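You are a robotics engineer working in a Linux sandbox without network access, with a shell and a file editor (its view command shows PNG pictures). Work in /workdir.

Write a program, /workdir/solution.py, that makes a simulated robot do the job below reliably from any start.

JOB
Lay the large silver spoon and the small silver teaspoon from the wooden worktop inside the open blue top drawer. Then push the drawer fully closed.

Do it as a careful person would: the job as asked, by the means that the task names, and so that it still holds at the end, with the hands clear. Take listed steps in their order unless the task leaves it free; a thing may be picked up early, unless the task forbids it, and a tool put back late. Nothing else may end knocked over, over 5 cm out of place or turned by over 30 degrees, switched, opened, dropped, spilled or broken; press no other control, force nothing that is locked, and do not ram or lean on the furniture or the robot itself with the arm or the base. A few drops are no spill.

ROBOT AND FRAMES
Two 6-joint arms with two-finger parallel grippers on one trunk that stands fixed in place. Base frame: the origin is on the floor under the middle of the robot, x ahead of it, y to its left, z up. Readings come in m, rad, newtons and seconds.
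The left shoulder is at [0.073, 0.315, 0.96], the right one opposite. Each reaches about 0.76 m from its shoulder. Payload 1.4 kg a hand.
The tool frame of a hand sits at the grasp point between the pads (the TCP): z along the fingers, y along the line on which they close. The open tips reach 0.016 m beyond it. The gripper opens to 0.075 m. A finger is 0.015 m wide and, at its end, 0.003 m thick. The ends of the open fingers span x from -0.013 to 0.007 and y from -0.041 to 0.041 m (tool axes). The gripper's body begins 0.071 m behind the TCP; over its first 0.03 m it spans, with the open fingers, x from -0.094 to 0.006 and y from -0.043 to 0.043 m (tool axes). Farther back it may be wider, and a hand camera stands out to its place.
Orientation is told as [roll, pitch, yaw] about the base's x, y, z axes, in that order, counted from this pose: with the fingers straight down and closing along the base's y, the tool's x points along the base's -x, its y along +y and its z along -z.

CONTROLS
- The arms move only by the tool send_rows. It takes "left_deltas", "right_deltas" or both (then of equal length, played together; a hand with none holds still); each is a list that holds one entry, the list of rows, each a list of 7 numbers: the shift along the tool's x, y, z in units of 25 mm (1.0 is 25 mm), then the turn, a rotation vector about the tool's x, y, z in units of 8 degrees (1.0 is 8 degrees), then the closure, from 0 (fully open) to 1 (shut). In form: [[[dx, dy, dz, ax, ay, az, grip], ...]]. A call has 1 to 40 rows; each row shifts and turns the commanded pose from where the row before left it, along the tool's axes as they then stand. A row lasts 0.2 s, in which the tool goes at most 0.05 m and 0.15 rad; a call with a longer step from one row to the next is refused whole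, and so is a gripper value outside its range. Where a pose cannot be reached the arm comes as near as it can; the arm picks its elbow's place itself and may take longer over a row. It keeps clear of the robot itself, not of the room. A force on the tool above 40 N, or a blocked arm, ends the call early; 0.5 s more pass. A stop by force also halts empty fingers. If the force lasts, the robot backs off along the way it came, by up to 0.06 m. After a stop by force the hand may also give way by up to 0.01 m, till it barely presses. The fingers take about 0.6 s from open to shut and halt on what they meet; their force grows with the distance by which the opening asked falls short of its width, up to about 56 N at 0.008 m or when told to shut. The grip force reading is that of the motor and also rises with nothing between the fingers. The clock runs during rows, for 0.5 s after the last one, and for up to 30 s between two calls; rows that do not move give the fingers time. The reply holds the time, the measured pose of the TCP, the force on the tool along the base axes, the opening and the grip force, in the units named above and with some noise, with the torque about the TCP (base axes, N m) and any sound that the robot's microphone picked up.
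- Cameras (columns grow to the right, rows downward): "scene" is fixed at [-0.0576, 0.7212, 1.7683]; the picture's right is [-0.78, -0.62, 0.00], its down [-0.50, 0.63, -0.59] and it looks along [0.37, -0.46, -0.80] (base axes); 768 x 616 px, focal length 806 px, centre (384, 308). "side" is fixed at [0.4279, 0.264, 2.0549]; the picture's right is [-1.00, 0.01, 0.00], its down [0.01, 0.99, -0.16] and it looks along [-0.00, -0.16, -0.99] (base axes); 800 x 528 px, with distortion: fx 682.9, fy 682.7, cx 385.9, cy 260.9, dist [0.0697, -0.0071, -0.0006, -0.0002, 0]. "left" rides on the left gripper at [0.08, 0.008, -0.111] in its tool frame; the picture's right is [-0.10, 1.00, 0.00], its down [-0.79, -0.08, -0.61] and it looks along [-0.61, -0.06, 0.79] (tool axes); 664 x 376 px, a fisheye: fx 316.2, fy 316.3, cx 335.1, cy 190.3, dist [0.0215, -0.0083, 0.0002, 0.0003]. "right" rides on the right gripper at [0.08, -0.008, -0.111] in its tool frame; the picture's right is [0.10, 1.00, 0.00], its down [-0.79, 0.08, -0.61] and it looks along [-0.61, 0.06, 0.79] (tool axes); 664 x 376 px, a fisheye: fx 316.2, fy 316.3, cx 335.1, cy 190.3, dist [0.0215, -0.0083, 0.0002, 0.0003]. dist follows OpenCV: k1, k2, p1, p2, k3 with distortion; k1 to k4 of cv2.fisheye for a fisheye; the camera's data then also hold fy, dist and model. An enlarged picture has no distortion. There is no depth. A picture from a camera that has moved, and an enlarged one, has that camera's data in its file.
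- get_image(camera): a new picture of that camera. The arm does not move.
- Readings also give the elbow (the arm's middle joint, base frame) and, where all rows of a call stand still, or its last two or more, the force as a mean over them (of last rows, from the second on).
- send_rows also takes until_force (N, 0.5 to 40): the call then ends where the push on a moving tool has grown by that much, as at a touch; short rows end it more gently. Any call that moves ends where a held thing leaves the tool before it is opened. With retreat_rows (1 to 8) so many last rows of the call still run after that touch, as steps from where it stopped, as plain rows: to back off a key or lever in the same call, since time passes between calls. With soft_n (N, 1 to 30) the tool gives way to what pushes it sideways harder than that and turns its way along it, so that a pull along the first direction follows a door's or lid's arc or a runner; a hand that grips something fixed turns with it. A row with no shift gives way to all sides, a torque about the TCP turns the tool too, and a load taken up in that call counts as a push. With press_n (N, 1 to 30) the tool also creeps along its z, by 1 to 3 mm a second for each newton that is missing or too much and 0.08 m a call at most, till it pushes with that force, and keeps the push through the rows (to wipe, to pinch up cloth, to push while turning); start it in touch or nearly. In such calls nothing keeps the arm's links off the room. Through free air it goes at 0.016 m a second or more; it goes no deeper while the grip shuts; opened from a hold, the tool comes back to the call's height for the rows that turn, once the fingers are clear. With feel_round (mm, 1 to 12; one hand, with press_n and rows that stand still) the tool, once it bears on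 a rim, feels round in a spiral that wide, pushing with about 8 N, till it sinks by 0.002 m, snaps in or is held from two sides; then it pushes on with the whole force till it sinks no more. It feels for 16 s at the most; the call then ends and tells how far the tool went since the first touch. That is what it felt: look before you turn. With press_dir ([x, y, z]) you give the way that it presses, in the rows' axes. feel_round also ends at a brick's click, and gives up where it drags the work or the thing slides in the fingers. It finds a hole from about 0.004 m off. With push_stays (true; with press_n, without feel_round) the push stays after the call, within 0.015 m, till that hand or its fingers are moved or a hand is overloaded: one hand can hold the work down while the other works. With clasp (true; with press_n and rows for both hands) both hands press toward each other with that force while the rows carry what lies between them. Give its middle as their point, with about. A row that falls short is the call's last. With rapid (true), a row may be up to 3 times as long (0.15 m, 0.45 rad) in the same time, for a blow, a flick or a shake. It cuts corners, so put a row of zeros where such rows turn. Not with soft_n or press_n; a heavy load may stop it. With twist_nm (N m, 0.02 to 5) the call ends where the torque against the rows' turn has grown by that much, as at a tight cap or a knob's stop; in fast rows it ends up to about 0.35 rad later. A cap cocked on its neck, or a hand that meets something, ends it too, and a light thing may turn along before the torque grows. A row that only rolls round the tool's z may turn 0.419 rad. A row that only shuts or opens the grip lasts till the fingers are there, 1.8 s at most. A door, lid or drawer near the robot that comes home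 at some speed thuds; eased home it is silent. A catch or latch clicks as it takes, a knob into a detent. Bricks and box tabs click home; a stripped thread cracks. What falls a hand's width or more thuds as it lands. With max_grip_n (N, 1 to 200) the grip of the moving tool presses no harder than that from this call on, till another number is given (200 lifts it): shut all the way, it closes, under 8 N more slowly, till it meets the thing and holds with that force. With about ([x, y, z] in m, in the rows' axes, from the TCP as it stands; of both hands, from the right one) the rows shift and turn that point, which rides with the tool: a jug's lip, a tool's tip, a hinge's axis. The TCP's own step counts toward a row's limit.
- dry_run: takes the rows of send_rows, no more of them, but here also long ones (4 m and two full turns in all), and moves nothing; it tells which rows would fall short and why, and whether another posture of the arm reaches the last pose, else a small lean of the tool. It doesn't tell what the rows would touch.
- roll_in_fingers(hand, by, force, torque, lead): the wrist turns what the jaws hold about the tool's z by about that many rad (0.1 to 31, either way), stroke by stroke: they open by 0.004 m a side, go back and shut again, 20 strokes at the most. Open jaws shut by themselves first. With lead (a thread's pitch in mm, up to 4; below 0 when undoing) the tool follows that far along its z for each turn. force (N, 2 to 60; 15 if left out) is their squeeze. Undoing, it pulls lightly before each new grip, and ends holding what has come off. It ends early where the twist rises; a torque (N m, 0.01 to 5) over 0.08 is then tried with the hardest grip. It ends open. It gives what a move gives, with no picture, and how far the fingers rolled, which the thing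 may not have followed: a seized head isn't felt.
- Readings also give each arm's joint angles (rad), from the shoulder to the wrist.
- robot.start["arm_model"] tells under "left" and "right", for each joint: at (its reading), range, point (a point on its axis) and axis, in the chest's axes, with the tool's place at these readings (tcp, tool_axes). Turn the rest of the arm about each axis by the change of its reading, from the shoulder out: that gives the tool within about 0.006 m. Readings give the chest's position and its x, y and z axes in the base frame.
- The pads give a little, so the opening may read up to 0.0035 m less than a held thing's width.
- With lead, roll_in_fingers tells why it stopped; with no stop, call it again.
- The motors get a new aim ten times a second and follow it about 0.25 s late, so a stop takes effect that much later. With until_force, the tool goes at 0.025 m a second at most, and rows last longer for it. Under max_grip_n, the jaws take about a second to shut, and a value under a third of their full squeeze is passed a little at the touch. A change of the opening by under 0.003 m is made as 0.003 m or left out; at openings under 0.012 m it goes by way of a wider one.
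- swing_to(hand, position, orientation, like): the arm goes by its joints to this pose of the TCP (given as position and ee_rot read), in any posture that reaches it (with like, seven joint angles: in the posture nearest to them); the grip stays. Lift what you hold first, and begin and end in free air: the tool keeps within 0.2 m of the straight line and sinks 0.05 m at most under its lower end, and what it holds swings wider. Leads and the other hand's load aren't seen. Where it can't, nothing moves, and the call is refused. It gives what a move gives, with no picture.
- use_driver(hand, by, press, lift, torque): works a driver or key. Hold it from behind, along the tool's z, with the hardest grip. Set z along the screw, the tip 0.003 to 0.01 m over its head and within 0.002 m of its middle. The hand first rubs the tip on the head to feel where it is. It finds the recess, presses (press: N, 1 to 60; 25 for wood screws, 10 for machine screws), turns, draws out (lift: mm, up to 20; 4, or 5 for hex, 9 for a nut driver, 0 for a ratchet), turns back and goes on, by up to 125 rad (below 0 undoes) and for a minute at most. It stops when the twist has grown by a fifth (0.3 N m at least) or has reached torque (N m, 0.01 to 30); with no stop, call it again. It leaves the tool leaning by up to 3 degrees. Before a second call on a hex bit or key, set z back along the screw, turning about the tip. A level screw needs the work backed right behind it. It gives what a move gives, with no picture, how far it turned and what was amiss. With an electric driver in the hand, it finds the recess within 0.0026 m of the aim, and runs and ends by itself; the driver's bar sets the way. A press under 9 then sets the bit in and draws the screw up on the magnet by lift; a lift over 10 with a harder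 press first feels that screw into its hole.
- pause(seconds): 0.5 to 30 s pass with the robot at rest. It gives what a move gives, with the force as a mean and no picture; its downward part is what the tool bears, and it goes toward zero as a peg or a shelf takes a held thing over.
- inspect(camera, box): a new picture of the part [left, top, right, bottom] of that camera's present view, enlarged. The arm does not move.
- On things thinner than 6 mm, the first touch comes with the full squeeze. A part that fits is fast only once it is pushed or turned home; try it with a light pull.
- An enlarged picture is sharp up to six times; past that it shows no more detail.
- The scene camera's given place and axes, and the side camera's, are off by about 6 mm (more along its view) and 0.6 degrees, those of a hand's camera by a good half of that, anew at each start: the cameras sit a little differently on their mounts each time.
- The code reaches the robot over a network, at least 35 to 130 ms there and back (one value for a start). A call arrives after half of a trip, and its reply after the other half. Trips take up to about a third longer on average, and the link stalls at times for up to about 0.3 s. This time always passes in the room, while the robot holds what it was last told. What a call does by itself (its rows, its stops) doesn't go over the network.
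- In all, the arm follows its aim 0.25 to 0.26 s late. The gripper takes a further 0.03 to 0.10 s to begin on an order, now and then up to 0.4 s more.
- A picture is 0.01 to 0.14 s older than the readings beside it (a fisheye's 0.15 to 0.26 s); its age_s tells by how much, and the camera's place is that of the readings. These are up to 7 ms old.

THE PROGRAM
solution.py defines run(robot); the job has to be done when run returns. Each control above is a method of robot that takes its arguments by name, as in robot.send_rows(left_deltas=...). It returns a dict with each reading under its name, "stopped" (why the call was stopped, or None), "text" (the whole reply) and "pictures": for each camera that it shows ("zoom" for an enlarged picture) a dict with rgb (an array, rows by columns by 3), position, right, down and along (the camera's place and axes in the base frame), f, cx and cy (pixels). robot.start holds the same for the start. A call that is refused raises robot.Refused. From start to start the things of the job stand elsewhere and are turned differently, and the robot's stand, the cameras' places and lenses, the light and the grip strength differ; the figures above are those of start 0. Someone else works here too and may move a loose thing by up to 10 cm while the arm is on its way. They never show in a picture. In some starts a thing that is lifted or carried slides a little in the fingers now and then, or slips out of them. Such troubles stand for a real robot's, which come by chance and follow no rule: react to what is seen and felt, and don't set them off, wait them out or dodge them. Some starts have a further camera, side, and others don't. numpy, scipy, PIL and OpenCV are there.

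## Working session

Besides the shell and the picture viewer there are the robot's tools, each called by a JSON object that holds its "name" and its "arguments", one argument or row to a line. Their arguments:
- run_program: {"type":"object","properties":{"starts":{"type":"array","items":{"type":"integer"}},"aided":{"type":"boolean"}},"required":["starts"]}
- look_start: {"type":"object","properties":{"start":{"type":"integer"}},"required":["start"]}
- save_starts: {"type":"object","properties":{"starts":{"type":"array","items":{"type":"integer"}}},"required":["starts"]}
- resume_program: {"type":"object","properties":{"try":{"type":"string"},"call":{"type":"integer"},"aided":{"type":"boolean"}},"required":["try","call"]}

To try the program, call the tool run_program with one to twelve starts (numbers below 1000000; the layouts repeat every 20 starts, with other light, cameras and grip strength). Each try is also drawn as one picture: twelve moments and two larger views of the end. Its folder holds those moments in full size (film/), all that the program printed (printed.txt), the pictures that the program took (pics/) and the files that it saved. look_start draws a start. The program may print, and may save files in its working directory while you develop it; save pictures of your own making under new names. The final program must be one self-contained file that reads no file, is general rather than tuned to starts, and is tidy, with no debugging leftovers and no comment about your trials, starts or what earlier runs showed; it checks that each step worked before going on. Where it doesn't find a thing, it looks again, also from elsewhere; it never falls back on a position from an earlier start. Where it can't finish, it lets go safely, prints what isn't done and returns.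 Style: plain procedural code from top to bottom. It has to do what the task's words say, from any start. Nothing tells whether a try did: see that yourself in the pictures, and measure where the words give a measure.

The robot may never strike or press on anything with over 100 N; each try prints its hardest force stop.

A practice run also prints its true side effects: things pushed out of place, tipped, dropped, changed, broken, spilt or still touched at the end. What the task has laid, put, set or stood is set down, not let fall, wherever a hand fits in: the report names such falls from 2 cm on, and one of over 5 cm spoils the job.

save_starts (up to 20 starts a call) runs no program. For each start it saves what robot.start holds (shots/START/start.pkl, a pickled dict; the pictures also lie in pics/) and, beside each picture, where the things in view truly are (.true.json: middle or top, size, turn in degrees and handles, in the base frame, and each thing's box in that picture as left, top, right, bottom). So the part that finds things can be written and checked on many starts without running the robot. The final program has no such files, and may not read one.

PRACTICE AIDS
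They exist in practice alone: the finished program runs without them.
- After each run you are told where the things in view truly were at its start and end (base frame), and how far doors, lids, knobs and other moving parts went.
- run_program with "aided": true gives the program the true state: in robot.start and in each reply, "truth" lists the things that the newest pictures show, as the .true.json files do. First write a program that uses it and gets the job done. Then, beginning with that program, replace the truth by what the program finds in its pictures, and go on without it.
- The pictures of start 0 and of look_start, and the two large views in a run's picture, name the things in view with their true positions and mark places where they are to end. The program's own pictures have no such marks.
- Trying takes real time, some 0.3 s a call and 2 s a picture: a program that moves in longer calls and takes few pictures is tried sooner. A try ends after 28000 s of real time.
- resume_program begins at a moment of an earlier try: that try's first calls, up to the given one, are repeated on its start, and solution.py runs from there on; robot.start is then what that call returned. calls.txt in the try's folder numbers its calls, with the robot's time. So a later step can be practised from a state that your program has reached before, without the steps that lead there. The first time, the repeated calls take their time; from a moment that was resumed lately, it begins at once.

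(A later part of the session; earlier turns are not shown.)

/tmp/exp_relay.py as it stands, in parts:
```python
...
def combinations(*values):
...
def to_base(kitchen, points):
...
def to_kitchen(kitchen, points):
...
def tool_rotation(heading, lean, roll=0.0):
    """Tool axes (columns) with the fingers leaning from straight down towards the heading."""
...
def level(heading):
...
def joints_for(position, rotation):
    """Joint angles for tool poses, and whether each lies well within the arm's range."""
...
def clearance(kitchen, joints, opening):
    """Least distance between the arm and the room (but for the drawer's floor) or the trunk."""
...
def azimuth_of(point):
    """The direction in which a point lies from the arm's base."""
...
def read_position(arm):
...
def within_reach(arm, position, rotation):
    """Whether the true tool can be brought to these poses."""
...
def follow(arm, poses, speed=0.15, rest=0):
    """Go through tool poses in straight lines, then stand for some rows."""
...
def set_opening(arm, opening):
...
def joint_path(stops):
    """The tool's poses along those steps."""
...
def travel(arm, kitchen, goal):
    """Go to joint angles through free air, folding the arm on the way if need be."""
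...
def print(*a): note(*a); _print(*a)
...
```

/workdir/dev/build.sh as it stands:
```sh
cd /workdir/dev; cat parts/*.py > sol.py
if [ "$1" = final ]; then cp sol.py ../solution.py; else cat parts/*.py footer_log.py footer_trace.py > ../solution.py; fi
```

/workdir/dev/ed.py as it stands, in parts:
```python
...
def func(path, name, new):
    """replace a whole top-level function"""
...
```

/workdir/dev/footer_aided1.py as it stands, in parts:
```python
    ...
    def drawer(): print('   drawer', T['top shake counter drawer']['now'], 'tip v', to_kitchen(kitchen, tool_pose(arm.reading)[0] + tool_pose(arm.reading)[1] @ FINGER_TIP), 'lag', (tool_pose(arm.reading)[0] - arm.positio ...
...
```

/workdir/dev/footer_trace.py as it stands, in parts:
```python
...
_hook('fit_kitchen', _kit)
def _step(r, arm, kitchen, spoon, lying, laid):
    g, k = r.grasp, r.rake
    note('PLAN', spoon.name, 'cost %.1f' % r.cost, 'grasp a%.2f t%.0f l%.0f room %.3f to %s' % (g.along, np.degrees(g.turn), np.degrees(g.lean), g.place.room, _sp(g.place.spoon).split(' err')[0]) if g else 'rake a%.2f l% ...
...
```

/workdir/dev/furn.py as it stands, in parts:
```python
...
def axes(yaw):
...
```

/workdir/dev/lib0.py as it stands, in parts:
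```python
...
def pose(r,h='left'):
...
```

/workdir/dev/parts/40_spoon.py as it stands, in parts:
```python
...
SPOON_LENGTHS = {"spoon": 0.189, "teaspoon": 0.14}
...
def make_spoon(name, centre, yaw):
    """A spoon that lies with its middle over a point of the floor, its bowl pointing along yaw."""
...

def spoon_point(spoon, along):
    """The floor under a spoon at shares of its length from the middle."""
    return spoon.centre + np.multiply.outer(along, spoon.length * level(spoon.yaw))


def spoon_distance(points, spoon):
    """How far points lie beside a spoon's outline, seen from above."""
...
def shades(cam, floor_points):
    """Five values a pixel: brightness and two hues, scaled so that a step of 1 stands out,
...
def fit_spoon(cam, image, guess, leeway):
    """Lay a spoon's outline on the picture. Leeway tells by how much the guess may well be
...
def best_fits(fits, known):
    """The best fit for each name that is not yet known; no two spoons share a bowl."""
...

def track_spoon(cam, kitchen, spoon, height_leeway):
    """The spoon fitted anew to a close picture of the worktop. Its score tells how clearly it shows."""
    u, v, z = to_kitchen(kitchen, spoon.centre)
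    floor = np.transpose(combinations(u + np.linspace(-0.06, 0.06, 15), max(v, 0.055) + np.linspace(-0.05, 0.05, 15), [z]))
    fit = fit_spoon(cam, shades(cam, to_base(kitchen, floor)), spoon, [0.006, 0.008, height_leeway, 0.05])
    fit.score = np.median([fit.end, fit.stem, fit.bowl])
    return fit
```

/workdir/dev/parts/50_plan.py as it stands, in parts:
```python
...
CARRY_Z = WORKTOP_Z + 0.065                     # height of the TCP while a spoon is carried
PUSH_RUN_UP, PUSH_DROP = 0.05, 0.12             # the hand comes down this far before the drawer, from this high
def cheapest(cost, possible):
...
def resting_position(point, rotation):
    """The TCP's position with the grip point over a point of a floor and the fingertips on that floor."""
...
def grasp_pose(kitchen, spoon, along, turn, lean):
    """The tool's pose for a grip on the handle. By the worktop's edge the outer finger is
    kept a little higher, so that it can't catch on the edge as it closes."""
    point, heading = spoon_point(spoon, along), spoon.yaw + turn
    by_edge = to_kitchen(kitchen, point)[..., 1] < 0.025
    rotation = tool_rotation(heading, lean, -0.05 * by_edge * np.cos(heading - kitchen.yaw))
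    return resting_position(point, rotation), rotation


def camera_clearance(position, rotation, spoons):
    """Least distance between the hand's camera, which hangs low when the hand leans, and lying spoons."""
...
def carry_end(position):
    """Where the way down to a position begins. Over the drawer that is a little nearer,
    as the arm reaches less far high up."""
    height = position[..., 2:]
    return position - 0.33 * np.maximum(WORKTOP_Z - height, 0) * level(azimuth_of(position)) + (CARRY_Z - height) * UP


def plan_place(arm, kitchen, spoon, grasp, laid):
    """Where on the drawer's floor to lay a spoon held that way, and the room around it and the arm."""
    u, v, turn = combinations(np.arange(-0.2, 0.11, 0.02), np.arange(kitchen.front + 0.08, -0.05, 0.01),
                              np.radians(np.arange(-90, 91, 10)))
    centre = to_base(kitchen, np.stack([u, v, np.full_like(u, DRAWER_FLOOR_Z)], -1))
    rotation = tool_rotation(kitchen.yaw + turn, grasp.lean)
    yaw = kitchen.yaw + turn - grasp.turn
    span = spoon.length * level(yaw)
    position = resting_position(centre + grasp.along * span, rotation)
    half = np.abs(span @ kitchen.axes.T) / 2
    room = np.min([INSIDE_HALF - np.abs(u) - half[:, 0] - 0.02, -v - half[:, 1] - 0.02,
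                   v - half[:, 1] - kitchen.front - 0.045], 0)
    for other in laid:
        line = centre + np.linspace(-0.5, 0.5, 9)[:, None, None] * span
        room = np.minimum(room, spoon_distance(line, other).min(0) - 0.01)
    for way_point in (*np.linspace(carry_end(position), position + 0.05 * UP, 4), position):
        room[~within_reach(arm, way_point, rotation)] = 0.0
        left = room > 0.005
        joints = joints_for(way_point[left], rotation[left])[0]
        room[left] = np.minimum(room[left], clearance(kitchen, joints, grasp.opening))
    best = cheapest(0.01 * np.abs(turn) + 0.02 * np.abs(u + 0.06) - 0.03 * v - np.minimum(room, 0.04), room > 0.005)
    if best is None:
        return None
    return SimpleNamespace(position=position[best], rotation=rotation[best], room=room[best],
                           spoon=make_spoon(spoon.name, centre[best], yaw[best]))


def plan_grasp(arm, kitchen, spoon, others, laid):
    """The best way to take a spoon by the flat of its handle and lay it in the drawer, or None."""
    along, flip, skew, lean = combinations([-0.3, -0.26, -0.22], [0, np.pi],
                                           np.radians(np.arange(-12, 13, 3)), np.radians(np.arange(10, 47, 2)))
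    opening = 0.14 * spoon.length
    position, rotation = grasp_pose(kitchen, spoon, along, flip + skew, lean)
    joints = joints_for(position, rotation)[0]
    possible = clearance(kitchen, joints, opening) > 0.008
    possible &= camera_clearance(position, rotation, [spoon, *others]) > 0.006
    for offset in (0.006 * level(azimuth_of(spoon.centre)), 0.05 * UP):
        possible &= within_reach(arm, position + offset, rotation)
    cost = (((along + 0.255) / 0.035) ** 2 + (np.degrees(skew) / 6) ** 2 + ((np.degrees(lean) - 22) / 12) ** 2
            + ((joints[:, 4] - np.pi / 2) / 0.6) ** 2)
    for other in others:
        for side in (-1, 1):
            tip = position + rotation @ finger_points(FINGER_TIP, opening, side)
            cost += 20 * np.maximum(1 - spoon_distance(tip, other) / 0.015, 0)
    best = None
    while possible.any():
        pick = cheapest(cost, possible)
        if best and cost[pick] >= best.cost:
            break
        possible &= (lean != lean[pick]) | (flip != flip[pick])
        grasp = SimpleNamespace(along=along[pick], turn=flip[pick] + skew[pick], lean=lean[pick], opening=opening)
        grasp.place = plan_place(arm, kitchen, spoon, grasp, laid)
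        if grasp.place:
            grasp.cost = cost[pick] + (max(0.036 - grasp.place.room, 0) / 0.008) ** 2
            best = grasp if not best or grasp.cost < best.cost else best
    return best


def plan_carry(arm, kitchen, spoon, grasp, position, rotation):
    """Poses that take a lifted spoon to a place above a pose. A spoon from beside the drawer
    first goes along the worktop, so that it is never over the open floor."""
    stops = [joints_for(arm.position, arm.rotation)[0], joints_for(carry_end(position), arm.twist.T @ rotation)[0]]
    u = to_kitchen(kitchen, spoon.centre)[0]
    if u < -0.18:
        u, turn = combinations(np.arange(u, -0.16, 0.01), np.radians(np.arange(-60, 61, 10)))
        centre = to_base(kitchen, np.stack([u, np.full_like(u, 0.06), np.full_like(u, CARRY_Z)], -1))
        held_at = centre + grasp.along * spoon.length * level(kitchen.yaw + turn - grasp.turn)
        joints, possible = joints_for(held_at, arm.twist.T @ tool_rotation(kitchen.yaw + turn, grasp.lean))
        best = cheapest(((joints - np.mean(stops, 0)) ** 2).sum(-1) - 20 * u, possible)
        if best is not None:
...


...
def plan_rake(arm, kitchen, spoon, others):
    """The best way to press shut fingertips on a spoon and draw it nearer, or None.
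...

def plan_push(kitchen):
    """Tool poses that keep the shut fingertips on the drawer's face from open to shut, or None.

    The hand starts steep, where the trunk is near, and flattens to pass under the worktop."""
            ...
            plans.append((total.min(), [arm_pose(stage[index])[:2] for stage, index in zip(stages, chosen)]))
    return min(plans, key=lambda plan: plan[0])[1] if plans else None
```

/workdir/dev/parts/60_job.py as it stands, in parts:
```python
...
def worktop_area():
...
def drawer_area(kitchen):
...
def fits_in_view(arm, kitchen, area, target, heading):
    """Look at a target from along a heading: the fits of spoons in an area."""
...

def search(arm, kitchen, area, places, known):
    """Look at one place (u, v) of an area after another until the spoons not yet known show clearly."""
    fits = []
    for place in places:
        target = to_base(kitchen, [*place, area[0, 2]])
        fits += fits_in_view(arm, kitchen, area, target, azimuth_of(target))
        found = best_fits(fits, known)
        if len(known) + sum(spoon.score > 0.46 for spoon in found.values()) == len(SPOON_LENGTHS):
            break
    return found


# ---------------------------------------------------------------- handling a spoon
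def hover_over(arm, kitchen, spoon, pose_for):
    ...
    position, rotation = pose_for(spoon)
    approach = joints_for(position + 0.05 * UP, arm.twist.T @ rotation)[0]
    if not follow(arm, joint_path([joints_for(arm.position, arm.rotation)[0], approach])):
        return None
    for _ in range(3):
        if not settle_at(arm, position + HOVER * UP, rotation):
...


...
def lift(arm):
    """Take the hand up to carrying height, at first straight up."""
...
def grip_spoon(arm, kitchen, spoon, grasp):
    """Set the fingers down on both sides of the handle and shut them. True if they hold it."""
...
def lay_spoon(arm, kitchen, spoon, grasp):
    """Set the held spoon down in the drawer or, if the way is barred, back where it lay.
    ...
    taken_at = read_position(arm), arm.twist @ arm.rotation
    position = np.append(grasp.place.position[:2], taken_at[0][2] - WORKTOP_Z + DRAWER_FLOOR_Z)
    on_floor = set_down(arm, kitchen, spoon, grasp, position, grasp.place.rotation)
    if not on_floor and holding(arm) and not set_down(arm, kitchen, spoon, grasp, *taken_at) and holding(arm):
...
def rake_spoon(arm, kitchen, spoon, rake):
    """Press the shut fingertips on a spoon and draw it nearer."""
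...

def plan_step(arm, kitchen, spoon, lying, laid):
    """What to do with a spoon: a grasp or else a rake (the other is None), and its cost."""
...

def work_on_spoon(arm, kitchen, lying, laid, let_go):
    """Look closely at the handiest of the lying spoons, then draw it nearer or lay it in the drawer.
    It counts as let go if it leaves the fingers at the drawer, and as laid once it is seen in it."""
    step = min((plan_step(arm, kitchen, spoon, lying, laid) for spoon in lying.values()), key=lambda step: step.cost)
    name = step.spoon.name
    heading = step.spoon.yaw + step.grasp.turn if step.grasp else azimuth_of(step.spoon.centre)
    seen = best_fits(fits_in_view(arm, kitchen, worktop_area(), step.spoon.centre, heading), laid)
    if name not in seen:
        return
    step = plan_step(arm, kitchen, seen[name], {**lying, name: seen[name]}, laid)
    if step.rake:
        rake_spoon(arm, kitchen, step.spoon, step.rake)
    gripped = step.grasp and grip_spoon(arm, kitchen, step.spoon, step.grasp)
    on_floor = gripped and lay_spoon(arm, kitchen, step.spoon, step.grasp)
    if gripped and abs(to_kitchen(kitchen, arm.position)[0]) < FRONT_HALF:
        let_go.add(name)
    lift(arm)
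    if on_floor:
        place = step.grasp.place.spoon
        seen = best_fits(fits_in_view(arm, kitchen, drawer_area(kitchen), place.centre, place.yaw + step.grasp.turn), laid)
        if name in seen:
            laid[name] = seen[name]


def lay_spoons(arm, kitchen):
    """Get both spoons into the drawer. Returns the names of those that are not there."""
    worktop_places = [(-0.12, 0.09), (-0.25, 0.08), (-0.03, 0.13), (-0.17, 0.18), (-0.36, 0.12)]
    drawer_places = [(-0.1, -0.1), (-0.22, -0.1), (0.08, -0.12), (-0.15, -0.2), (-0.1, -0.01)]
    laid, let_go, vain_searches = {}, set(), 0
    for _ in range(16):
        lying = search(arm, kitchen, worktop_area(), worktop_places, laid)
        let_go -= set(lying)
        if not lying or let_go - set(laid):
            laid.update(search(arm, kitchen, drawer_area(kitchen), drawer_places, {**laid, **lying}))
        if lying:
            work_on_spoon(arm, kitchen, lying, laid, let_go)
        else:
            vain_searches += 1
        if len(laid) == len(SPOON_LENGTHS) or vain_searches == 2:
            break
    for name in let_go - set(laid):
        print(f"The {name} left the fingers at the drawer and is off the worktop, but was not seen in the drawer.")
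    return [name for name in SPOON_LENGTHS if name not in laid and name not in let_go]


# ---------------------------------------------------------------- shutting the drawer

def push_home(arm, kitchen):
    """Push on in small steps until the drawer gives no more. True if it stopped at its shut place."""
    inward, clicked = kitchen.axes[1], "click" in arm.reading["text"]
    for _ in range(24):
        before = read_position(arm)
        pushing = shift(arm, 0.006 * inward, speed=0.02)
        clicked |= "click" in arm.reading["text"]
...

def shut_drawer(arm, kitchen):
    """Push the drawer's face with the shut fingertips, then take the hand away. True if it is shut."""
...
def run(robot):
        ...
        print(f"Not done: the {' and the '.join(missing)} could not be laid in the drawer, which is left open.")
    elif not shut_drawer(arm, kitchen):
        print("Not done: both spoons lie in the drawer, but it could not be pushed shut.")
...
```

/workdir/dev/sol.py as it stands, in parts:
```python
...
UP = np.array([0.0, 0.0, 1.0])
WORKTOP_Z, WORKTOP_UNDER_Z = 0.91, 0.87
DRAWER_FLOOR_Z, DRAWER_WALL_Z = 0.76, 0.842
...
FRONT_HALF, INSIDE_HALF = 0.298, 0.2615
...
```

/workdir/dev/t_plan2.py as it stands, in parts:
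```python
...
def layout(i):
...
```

```bash
cd /workdir; cp -r dev/parts dev/parts_ctx4; cat > /tmp/e.py <<'E'
import sys; sys.path.insert(0,'/workdir/dev'); from ed import *
sub('40_spoon.py','''def spoon_point(spoon, along):''','''def on_worktop(spoon):
    return spoon.centre[2] > DRAWER_WALL_Z


def spoon_point(spoon, along):''')
func('40_spoon.py','track_spoon','''
def track_spoon(cam, kitchen, spoon, height_leeway):
    """The spoon fitted anew to a close picture. Its score tells how clearly it shows."""
    u, v, z = to_kitchen(kitchen, spoon.centre)
    v = max(v, 0.055) if on_worktop(spoon) else v
    floor = np.transpose(combinations(u + np.linspace(-0.06, 0.06, 15), v + np.linspace(-0.05, 0.05, 15), [z]))
    fit = fit_spoon(cam, shades(cam, to_base(kitchen, floor)), spoon, [0.006, 0.008, height_leeway, 0.05])
    fit.score = np.median([fit.end, fit.stem, fit.bowl])
    return fit
''')
sub('50_plan.py','by_edge = to_kitchen(kitchen, point)[..., 1] < 0.025','by_edge = on_worktop(spoon) & (to_kitchen(kitchen, point)[..., 1] < 0.025)')
sub('50_plan.py','''    """Where the way down to a position begins. Over the drawer that is a little nearer,
    as the arm reaches less far high up."""
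    height = position[..., 2:]
    return position - 0.33 * np.maximum(WORKTOP_Z - height, 0) * level(azimuth_of(position)) + (CARRY_Z - height) * UP
''','''    """Where the way down to a position begins. Over the drawer that is a little nearer,
    as the arm reaches less far high up."""
    height = position[..., 2:]
    return position - 0.33 * np.maximum(WORKTOP_Z - height, 0) * level(azimuth_of(position)) + (CARRY_Z - height) * UP


def room_on_way_down(arm, kitchen, position, rotation, opening, room):
    """The given room for each tool pose, lessened to what the arm has on its way down there."""
    room = np.array(room, float)
    for way_point in (position, *np.linspace(position + 0.05 * UP, carry_end(position), 4)):
        room[~within_reach(arm, way_point, rotation)] = 0.0
        left = room > 0.005
        joints = joints_for(way_point[left], rotation[left])[0]
        room[left] = np.minimum(room[left], clearance(kitchen, joints, opening))
    return room


def room_in_drawer(kitchen, centre, span):
    """How far spoons, given by middle and span, keep off the drawer's walls and the worktop's overhang."""
    u, v, _ = to_kitchen(kitchen, centre).T
    half_u, half_v, _ = np.abs(span @ kitchen.axes.T).T / 2
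    return np.min([INSIDE_HALF - np.abs(u) - half_u, -v - half_v, v - half_v - kitchen.front - 0.025], 0)
''')
func('50_plan.py','plan_place','''
def plan_place(arm, kitchen, spoon, grasp, others):
    """Where on the drawer's floor to lay a spoon held that way, and the room around it and the arm."""
    u, v, turn = combinations(np.arange(-0.2, 0.11, 0.02), np.arange(kitchen.front + 0.08, -0.05, 0.01),
                              np.radians(np.arange(-90, 91, 10)))
    centre = to_base(kitchen, np.stack([u, v, np.full_like(u, DRAWER_FLOOR_Z)], -1))
    rotation = tool_rotation(kitchen.yaw + turn, grasp.lean)
    yaw = kitchen.yaw + turn - grasp.turn
    span = spoon.length * level(yaw)
    position = resting_position(centre + grasp.along * span, rotation)
    room = room_in_drawer(kitchen, centre, span) - 0.02
    for other in others:
        line = centre + np.linspace(-0.5, 0.5, 9)[:, None, None] * span
        room = np.minimum(room, spoon_distance(line, other).min(0) - 0.01)
    room = room_on_way_down(arm, kitchen, position, rotation, grasp.opening, room)
    best = cheapest(0.01 * np.abs(turn) + 0.02 * np.abs(u + 0.06) - 0.03 * v - np.minimum(room, 0.04), room > 0.005)
    if best is None:
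        return None
    return SimpleNamespace(position=position[best], rotation=rotation[best], room=room[best],
                           spoon=make_spoon(spoon.name, centre[best], yaw[best]))
''')
sub('50_plan.py','def plan_grasp(arm, kitchen, spoon, others, laid):','def plan_grasp(arm, kitchen, spoon, others):')
sub('50_plan.py','''    possible = clearance(kitchen, joints, opening) > 0.008
    possible &= camera_clearance(position, rotation, [spoon, *others]) > 0.006
    for offset in (0.006 * level(azimuth_of(spoon.centre)), 0.05 * UP):
        possible &= within_reach(arm, position + offset, rotation)
''','''    room = camera_clearance(position, rotation, [spoon, *others]) + 0.002
    if not on_worktop(spoon):
        room = np.minimum(room, room_in_drawer(kitchen, spoon.centre, spoon.length * level(spoon.yaw)))
    possible = room_on_way_down(arm, kitchen, position, rotation, opening, room) > 0.008
    possible &= within_reach(arm, position + 0.006 * level(azimuth_of(spoon.centre)), rotation)
''')
sub('50_plan.py','grasp.place = plan_place(arm, kitchen, spoon, grasp, laid)','grasp.place = plan_place(arm, kitchen, spoon, grasp, others)')
sub('50_plan.py','    if u < -0.18:\n','    if on_worktop(spoon) and u < -0.18:\n')
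sub('50_plan.py','''def plan_push(kitchen):
    """Tool poses that keep the shut fingertips on the drawer's face from open to shut, or None.
''','''def plan_pushes(kitchen):
    """Lists of tool poses, the best first, that keep the shut fingertips on the drawer's face from open to shut.
''')
sub('50_plan.py','''    return min(plans, key=lambda plan: plan[0])[1] if plans else None''','''    return [poses for _, poses in sorted(plans, key=lambda plan: plan[0])]''')

sub('60_job.py','''    approach = joints_for(position + 0.05 * UP, arm.twist.T @ rotation)[0]
    if not follow(arm, joint_path([joints_for(arm.position, arm.rotation)[0], approach])):
        return None
''','''    if not travel(arm, kitchen, joints_for(carry_end(position), arm.twist.T @ rotation)[0]):
        return None
''')
sub('60_job.py','''    position = np.append(grasp.place.position[:2], taken_at[0][2] - WORKTOP_Z + DRAWER_FLOOR_Z)
''','''    drop = WORKTOP_Z - DRAWER_FLOOR_Z if on_worktop(spoon) else 0.0
    position = np.append(grasp.place.position[:2], taken_at[0][2] - drop)
''')
func('60_job.py','plan_step','''
def plan_step(arm, kitchen, spoon, known):
    """What to do with a spoon: a grasp or else a rake (the other is None), and its cost."""
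    others = [other for other in known.values() if other.name != spoon.name]
    grasp = plan_grasp(arm, kitchen, spoon, others)
    cost = grasp.cost if grasp else np.inf
    rake = plan_rake(arm, kitchen, spoon, others) if cost > 14 and on_worktop(spoon) else None
    if rake:
        return SimpleNamespace(spoon=spoon, grasp=None, rake=rake, cost=14 + rake.cost)
    return SimpleNamespace(spoon=spoon, grasp=grasp, rake=None, cost=cost)
''')
func('60_job.py','work_on_spoon','''
def work_on_spoon(arm, kitchen, lying, laid, let_go):
    """Look closely at the handiest of the lying spoons, then draw it nearer or lay it in the drawer.

    If it leaves the fingers at the drawer, let_go notes whether it was set down.
    It counts as laid once it is seen there after that."""
    known = {**lying, **laid}
    step = min((plan_step(arm, kitchen, spoon, known) for spoon in lying.values()), key=lambda step: step.cost)
    name = step.spoon.name
    area = worktop_area() if on_worktop(step.spoon) else drawer_area(kitchen)
    heading = step.spoon.yaw + step.grasp.turn if step.grasp else azimuth_of(step.spoon.centre)
    seen = best_fits(fits_in_view(arm, kitchen, area, step.spoon.centre, heading), laid)
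    if name not in seen:
        return
    step = plan_step(arm, kitchen, seen[name], known)
    if step.rake:
        rake_spoon(arm, kitchen, step.spoon, step.rake)
    gripped = step.grasp and grip_spoon(arm, kitchen, step.spoon, step.grasp)
    on_floor = gripped and lay_spoon(arm, kitchen, step.spoon, step.grasp)
    if gripped and abs(to_kitchen(kitchen, arm.position)[0]) < FRONT_HALF:
        let_go[name] = on_floor
    lift(arm)
    if on_floor:
        place = step.grasp.place.spoon
        fits = fits_in_view(arm, kitchen, drawer_area(kitchen), place.centre, place.yaw + step.grasp.turn)
        seen = best_fits(fits, laid)
        if name in seen:
            laid[name] = seen[name]
''')
func('60_job.py','lay_spoons','''
def lay_spoons(arm, kitchen):
    """Get both spoons into the drawer; one that falls in is taken up again and set down.
    Returns the names of those that are not there."""
    worktop_places = [(-0.12, 0.09), (-0.25, 0.08), (-0.03, 0.13), (-0.17, 0.18), (-0.36, 0.12)]
    drawer_places = [(-0.1, -0.1), (-0.22, -0.1), (0.08, -0.12), (-0.15, -0.2), (-0.1, -0.01)]
    laid, let_go, vain_searches, retakes = {}, {}, 0, 0
    for _ in range(20):
        lying, fallen = search(arm, kitchen, worktop_area(), worktop_places, laid), {}
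        let_go = {name: rested for name, rested in let_go.items() if name not in lying}
        for name, spoon in search(arm, kitchen, drawer_area(kitchen), drawer_places, {**laid, **lying}).items():
            if not let_go.setdefault(name, False) and retakes < 4 and plan_step(arm, kitchen, spoon, laid).grasp:
                fallen[name] = spoon
            else:
                laid[name] = spoon
        if fallen or lying:
            work_on_spoon(arm, kitchen, fallen or lying, laid, let_go)
            retakes += bool(fallen)
        else:
            vain_searches += 1
        if len(laid) == len(SPOON_LENGTHS) or vain_searches == 2:
            break
    for name, rested in let_go.items():
        if not rested:
            print(f"The {name} fell at the drawer and could not be taken up again to be set down.")
        if name not in laid:
            print(f"The {name} left the fingers at the drawer and is off the worktop, but was not seen in the drawer.")
    return [name for name in SPOON_LENGTHS if name not in let_go]
''')
func('60_job.py','search','''
def search(arm, kitchen, area, places, known):
    """Look at one place (u, v) of an area after another until the spoons not yet known show clearly."""
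    fits, found = [], {}
    for place in places:
        if len(known) + sum(spoon.score > 0.46 for spoon in found.values()) == len(SPOON_LENGTHS):
            break
        target = to_base(kitchen, [*place, area[0, 2]])
        fits += fits_in_view(arm, kitchen, area, target, azimuth_of(target))
        found = best_fits(fits, known)
    return found
''')
func('60_job.py','shut_drawer','''
def shut_drawer(arm, kitchen, poses):
    """Push the drawer's face with the shut fingertips, then take the hand away. True if it is shut."""
    inward = kitchen.axes[1]
    position, rotation = poses[0]
    run_up = [(position - PUSH_RUN_UP * inward + height * UP, rotation) for height in (PUSH_DROP, 0.0)]
    set_opening(arm, 0.0)
    if not travel(arm, kitchen, joints_for(*run_up[0])[0]):
        return False
    shut = False
    if follow(arm, run_up[1:], speed=0.1):
        follow(arm, poses[:-1] + [(poses[-1][0] - 0.025 * inward, poses[-1][1])], speed=0.06)
        shut = push_home(arm, kitchen)
        way_back = [pose for pose in poses[::-1] if (pose[0] - read_position(arm)) @ inward < -0.01]
        follow(arm, way_back + run_up[1:], speed=0.12)
    follow(arm, run_up[:1], speed=0.12)
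    return shut
''')
sub('60_job.py','elif not shut_drawer(arm, kitchen):','elif not any(shut_drawer(arm, kitchen, poses) for poses in plan_pushes(kitchen)[:3]):')
E
python3 /tmp/e.py; sed -i 's/def _step(r, arm, kitchen, spoon, lying, laid):/def _step(r, arm, kitchen, spoon, known):/' dev/footer_trace.py; sh dev/build.sh; cat dev/t_plan2.py
```

```text
from sol import *
import json,glob,time
np.set_printoptions(precision=2,suppress=True)
def layout(i):
    tr={}
    for f in glob.glob(f'/workdir/shots/{i}/pics/*.true.json'):
        j=json.load(open(f)); j=j if isinstance(j,list) else j.get('things',list(j.values())[0])
        for t in j: tr[t['name']]=t
    t=tr['top shake counter drawer']; v=-np.array(t['axis']); v/=np.linalg.norm(v); O=np.array(t['handles'][0])+(t['now']-0.006+0.005)*v
    return make_kitchen(O[0],O[1],np.arctan2(-v[0],v[1]),-0.284),{n:make_spoon(n,[*tr[n]['centre'][:2],WORKTOP_Z],np.radians(tr[n]['yaw'])) for n in SPOON_LENGTHS}
if __name__=='__main__':
  arm=SimpleNamespace(twist=np.eye(3))
  for i in range(20):
    K,S=layout(i); line='%2d'%i; laid=[]
    for n,s in S.items():
        o=[x for x in S.values() if x is not s]; g=plan_grasp(arm,K,s,o,laid); line+=' | %s r%.2f '%(n[:3],np.linalg.norm(s.centre-ARM_BASE))
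        if plan_view(K,s.centre,azimuth_of(s.centre)) is None: line+='NOVIEW '
        if g is None:
            r=plan_rake(arm,K,s,o)
            if r is None: line+='NORAKE'; continue
            line+='rake a%.2f l%.0f c%.0f %s '%(r.along,np.degrees(np.arccos(-r.rotation[2,2])),r.cost,K.axes[:2]@r.pull); s=make_spoon(n,s.centre+r.pull,s.yaw); g=plan_grasp(arm,K,s,[],laid)
            if g is None: line+='NOGRASP'; continue
        line+='a%.2f t%.0f l%.0f c%.0f '%(g.along,np.degrees(g.turn),np.degrees(g.lean),g.cost); p=g.place
        if p is None: line+='NOPLACE'; continue
        laid.append(p.spoon); line+='room%.0f'%(1000*p.room)
    print(line)
```

```bash
cd /workdir/dev; sed -i 's/plan_grasp(arm,K,s,o,laid)/plan_grasp(arm,K,s,(laid or o))/; s/plan_grasp(arm,K,s,\[\],laid)/plan_grasp(arm,K,s,laid)/' t_plan2.py; time python3 t_plan2.py; cat > t_fall.py <<'E'
from t_plan2 import *
arm=SimpleNamespace(twist=np.eye(3)); rng=np.random.default_rng(0)
for i in range(20):
    K,S=layout(i); line='%2d '%i; t0=time.time()
    for k in range(10):
        u,v,y=rng.uniform(-0.22,0.08),rng.uniform(-0.2,-0.04),rng.uniform(0,6.28)
        s=make_spoon('teaspoon',to_base(K,[u,v,0.764]),y+K.yaw); r=room_in_drawer(K,s.centre,s.length*level(s.yaw))
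        g=plan_grasp(arm,K,s,[]); line+=' (%d,%d,%d)%s'%(u*100,v*100,np.degrees(y),'c%.0f'%g.cost if g else '-wall' if r<0.008 else '---')
    P=plan_pushes(K)
    print(line,'%.1fs'%(time.time()-t0),[round(to_kitchen(K,p[0][0])[0],2) for p in P])
E
python3 t_fall.py
```

```text
 0 | spo r0.53 a-0.26 t186 l44 c6 room49 | tea r0.50 a-0.26 t183 l30 c1 room38
 1 | spo r0.54 a-0.26 t186 l44 c5 room49 | tea r0.52 a-0.26 t0 l20 c0 room40
 2 | spo r0.49 a-0.26 t180 l28 c0 room54 | tea r0.52 a-0.26 t180 l34 c1 room38
 3 | spo r0.58 a-0.26 t186 l46 c5 room49 | tea r0.62 a-0.26 t0 l42 c3 room41
 4 | spo r0.53 a-0.26 t12 l40 c8 room44 | tea r0.50 a-0.26 t183 l30 c1 room42
 5 | spo r0.49 a-0.26 t180 l30 c1 room44 | tea r0.52 a-0.26 t180 l34 c1 room44
 6 | spo r0.50 a-0.26 t180 l30 c1 room44 | tea r0.50 a-0.26 t0 l22 c0 room40
 7 | spo r0.57 a-0.22 t186 l46 c7 room48 | tea r0.50 a-0.26 t183 l30 c1 room38
 8 | spo r0.48 a-0.26 t180 l28 c1 room44 | tea r0.48 a-0.26 t0 l20 c0 room40
 9 | spo r0.65 a-0.26 t0 l42 c3 room44 | tea r0.69 rake a0.33 l40 c10 [-0.16 -0.04] a-0.26 t180 l38 c2 room44
10 | spo r0.61 rake a0.33 l40 c4 [-0.08 -0.04] a-0.26 t3 l32 c2 room41 | tea r0.47 a-0.26 t3 l28 c1 room41
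11 | spo r0.62 a-0.26 t0 l40 c3 room34 | tea r0.61 rake a0.33 l32 c6 [-0.14  0.04] a-0.26 t180 l36 c3 room28
12 | spo r0.71 rake a0.33 l40 c13 [-0.16 -0.02] a-0.26 t180 l42 c3 room54 | tea r0.57 a-0.26 t183 l42 c4 room32
13 | spo r0.58 a-0.26 t3 l42 c4 room41 | tea r0.61 rake a0.33 l34 c6 [-0.12 -0.02] a-0.26 t183 l42 c4 room45
14 | spo r0.38 a-0.26 t180 l20 c0 room44 | tea r0.43 a-0.26 t0 l20 c0 room40
15 | spo r0.60 a-0.26 t3 l36 c2 room49 | tea r0.59 a-0.22 t186 l46 c8 room27
16 | spo r0.59 rake a0.33 l30 c5 [-0.14  0.04] a-0.26 t183 l36 c2 room47 | tea r0.42 a-0.26 t0 l20 c0 room40
17 | spo r0.73 rake a-0.38 l48 c36 [-0.02  0.06] NOGRASP | tea r0.59 rake a0.33 l32 c8 [-0.14  0.06] a-0.26 t177 l36 c2 room55
18 | spo r0.52 a-0.26 t0 l20 c0 room44 | tea r0.50 a-0.26 t183 l30 c1 room42
19 | spo r0.60 rake a0.33 l30 c6 [-0.14  0.04] a-0.26 t180 l30 c1 room44 | tea r0.55 a-0.26 t183 l40 c3 room43
 0  (-2,-15,14)c0 (-21,-6,328)-wall (-3,-8,195)c0 (6,-6,0)c1 (3,-19,262)-wall (-16,-6,194)--- (-13,-13,10)c0 (-18,-9,232)c3 (-3,-13,358)c0 (7,-9,234)c5 3.5s [np.float64(-0.19), np.float64(-0.16), np.float64(-0.23)]
 1  (-1,-13,48)c1 (0,-11,111)--- (-7,-5,336)--- (-11,-10,115)c0 (-4,-14,140)c0 (4,-16,224)c1 (-19,-6,283)-wall (-14,-5,21)c0 (-11,-17,162)c0 (1,-16,18)c0 3.4s [np.float64(-0.19), np.float64(-0.16), np.float64(-0.23)]
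 2  (-9,-16,32)c0 (-4,-15,241)c5 (-16,-4,131)-wall (-18,-9,333)c1 (-8,-4,179)--- (-9,-10,358)c0 (6,-12,272)--- (-7,-11,282)--- (-9,-8,255)c2 (5,-18,262)--- 2.2s [np.float64(-0.19), np.float64(-0.16)]
 3  (5,-4,5)--- (3,-4,344)--- (-17,-4,320)-wall (2,-12,83)--- (2,-5,95)-wall (-5,-12,334)c0 (-20,-8,221)-wall (-21,-8,5)-wall (0,-11,334)c1 (-20,-6,23)-wall 1.5s [np.float64(-0.19), np.float64(-0.16)]
 4  (-11,-13,347)c0 (-5,-15,86)c0 (4,-16,44)--- (-13,-10,199)c0 (2,-11,103)--- (-9,-6,225)c3 (6,-14,198)c2 (-4,-6,52)c0 (-9,-5,15)c2 (2,-13,298)--- 3.4s [np.float64(-0.19), np.float64(-0.16), np.float64(-0.23)]
 5  (-21,-14,28)-wall (-2,-15,252)--- (6,-17,311)--- (-20,-13,154)-wall (-7,-4,279)-wall (-12,-15,310)c0 (4,-11,123)--- (7,-14,65)--- (4,-7,240)--- (6,-5,269)-wall 1.3s [np.float64(-0.19), np.float64(-0.16)]
 6  (3,-16,50)--- (-1,-8,60)c0 (-10,-5,202)--- (-4,-16,189)c0 (-6,-18,353)c0 (-4,-19,278)-wall (7,-10,115)--- (-16,-9,70)c0 (-4,-10,346)c0 (-19,-12,267)c0 2.2s [np.float64(-0.15)]
 7  (-16,-13,22)c0 (0,-18,142)c2 (4,-12,328)c2 (0,-5,45)-wall (-19,-18,312)c0 (-2,-12,58)c1 (-1,-14,255)c1 (-8,-11,284)c0 (-19,-10,70)c1 (2,-12,355)c0 3.6s [np.float64(-0.19), np.float64(-0.16), np.float64(-0.23)]
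 8  (-16,-4,288)-wall (-7,-6,216)c3 (-2,-5,23)c0 (3,-13,117)--- (7,-7,174)--- (-9,-5,31)c0 (0,-7,287)-wall (-12,-7,81)-wall (-11,-13,194)c0 (-18,-13,0)-wall 1.7s [np.float64(-0.15)]
 9  (0,-6,49)c7 (0,-6,353)c3 (3,-13,352)c4 (7,-11,271)--- (5,-12,310)--- (0,-15,276)--- (-4,-18,140)c6 (-19,-12,154)-wall (-9,-10,44)c1 (6,-9,296)--- 1.8s [np.float64(-0.2), np.float64(-0.23), np.float64(-0.16)]
10  (4,-10,14)c0 (0,-10,297)--- (-6,-6,358)c0 (-11,-17,140)c0 (0,-12,211)c0 (-18,-8,100)c0 (-16,-6,203)--- (-7,-5,30)c0 (-1,-14,63)--- (-1,-14,118)c4 2.9s [np.float64(-0.19), np.float64(-0.16), np.float64(-0.23)]
11  (6,-16,184)--- (-21,-17,317)-wall (1,-11,80)--- (-5,-19,256)-wall (0,-9,219)--- (-19,-16,206)-wall (-10,-4,332)--- (-17,-10,250)c3 (-17,-14,257)--- (5,-14,85)--- 1.4s [np.float64(-0.2), np.float64(-0.24), np.float64(-0.16)]
12  (2,-10,171)--- (-14,-18,6)c0 (-4,-16,351)c0 (-18,-12,142)c0 (-15,-8,231)c2 (0,-18,126)--- (-6,-13,14)c0 (-16,-4,58)-wall (3,-6,140)--- (-7,-6,244)-wall 2.3s [np.float64(-0.2), np.float64(-0.16), np.float64(-0.23)]
13  (3,-7,248)c4 (5,-6,64)-wall (0,-18,153)c0 (-10,-16,337)c0 (-19,-19,116)-wall (7,-15,298)--- (-16,-10,344)c0 (0,-4,206)--- (7,-6,280)-wall (4,-9,128)--- 2.4s [np.float64(-0.19), np.float64(-0.16), np.float64(-0.23)]
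14  (-6,-16,279)c1 (-16,-10,192)c0 (-1,-7,39)c0 (-3,-13,221)c0 (-1,-10,263)c0 (-6,-12,103)c0 (-15,-8,250)c1 (-16,-4,241)-wall (-6,-6,175)c0 (-7,-15,56)c4 4.5s [np.float64(0.14), np.float64(-0.16), np.float64(-0.19), np.float64(-0.23)]
15  (0,-6,243)-wall (-10,-10,202)c1 (6,-13,59)--- (4,-5,17)--- (-16,-9,283)c5 (-3,-16,42)--- (-6,-6,78)-wall (-19,-11,69)c3 (-19,-7,295)c6 (-10,-15,99)--- 1.7s [np.float64(-0.2), np.float64(-0.23), np.float64(-0.16)]
16  (-11,-10,189)c0 (-11,-9,243)c1 (-5,-13,224)c1 (-4,-14,109)--- (-5,-10,219)c1 (-10,-10,354)c0 (-9,-6,29)c0 (4,-4,94)-wall (-21,-12,65)c2 (7,-5,345)--- 2.0s [np.float64(-0.19), np.float64(-0.16)]
17  (-3,-11,299)--- (-2,-16,336)c2 (-8,-7,180)c2 (-16,-15,206)c2 (-17,-19,156)--- (0,-10,116)--- (0,-12,359)c2 (1,-6,93)-wall (-17,-16,155)c1 (-6,-16,280)--- 1.8s [np.float64(-0.2), np.float64(-0.23), np.float64(-0.16)]
18  (4,-14,182)c1 (-4,-8,53)c0 (-13,-8,204)c0 (4,-12,146)c5 (-12,-16,234)c0 (-14,-6,97)-wall (-1,-10,226)c0 (4,-17,53)--- (-18,-18,192)c0 (-17,-7,8)c0 3.2s [np.float64(-0.19), np.float64(-0.16), np.float64(-0.23)]
19  (-10,-12,77)--- (-11,-16,101)c2 (5,-13,138)--- (-3,-9,237)c3 (-19,-10,264)c0 (1,-10,46)c3 (-19,-14,333)-wall (-7,-5,165)c1 (0,-12,255)--- (-12,-5,95)-wall 1.8s [np.float64(-0.19), np.float64(-0.16)]
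real	0m9.272s
user	0m8.932s
sys	0m0.387s
```

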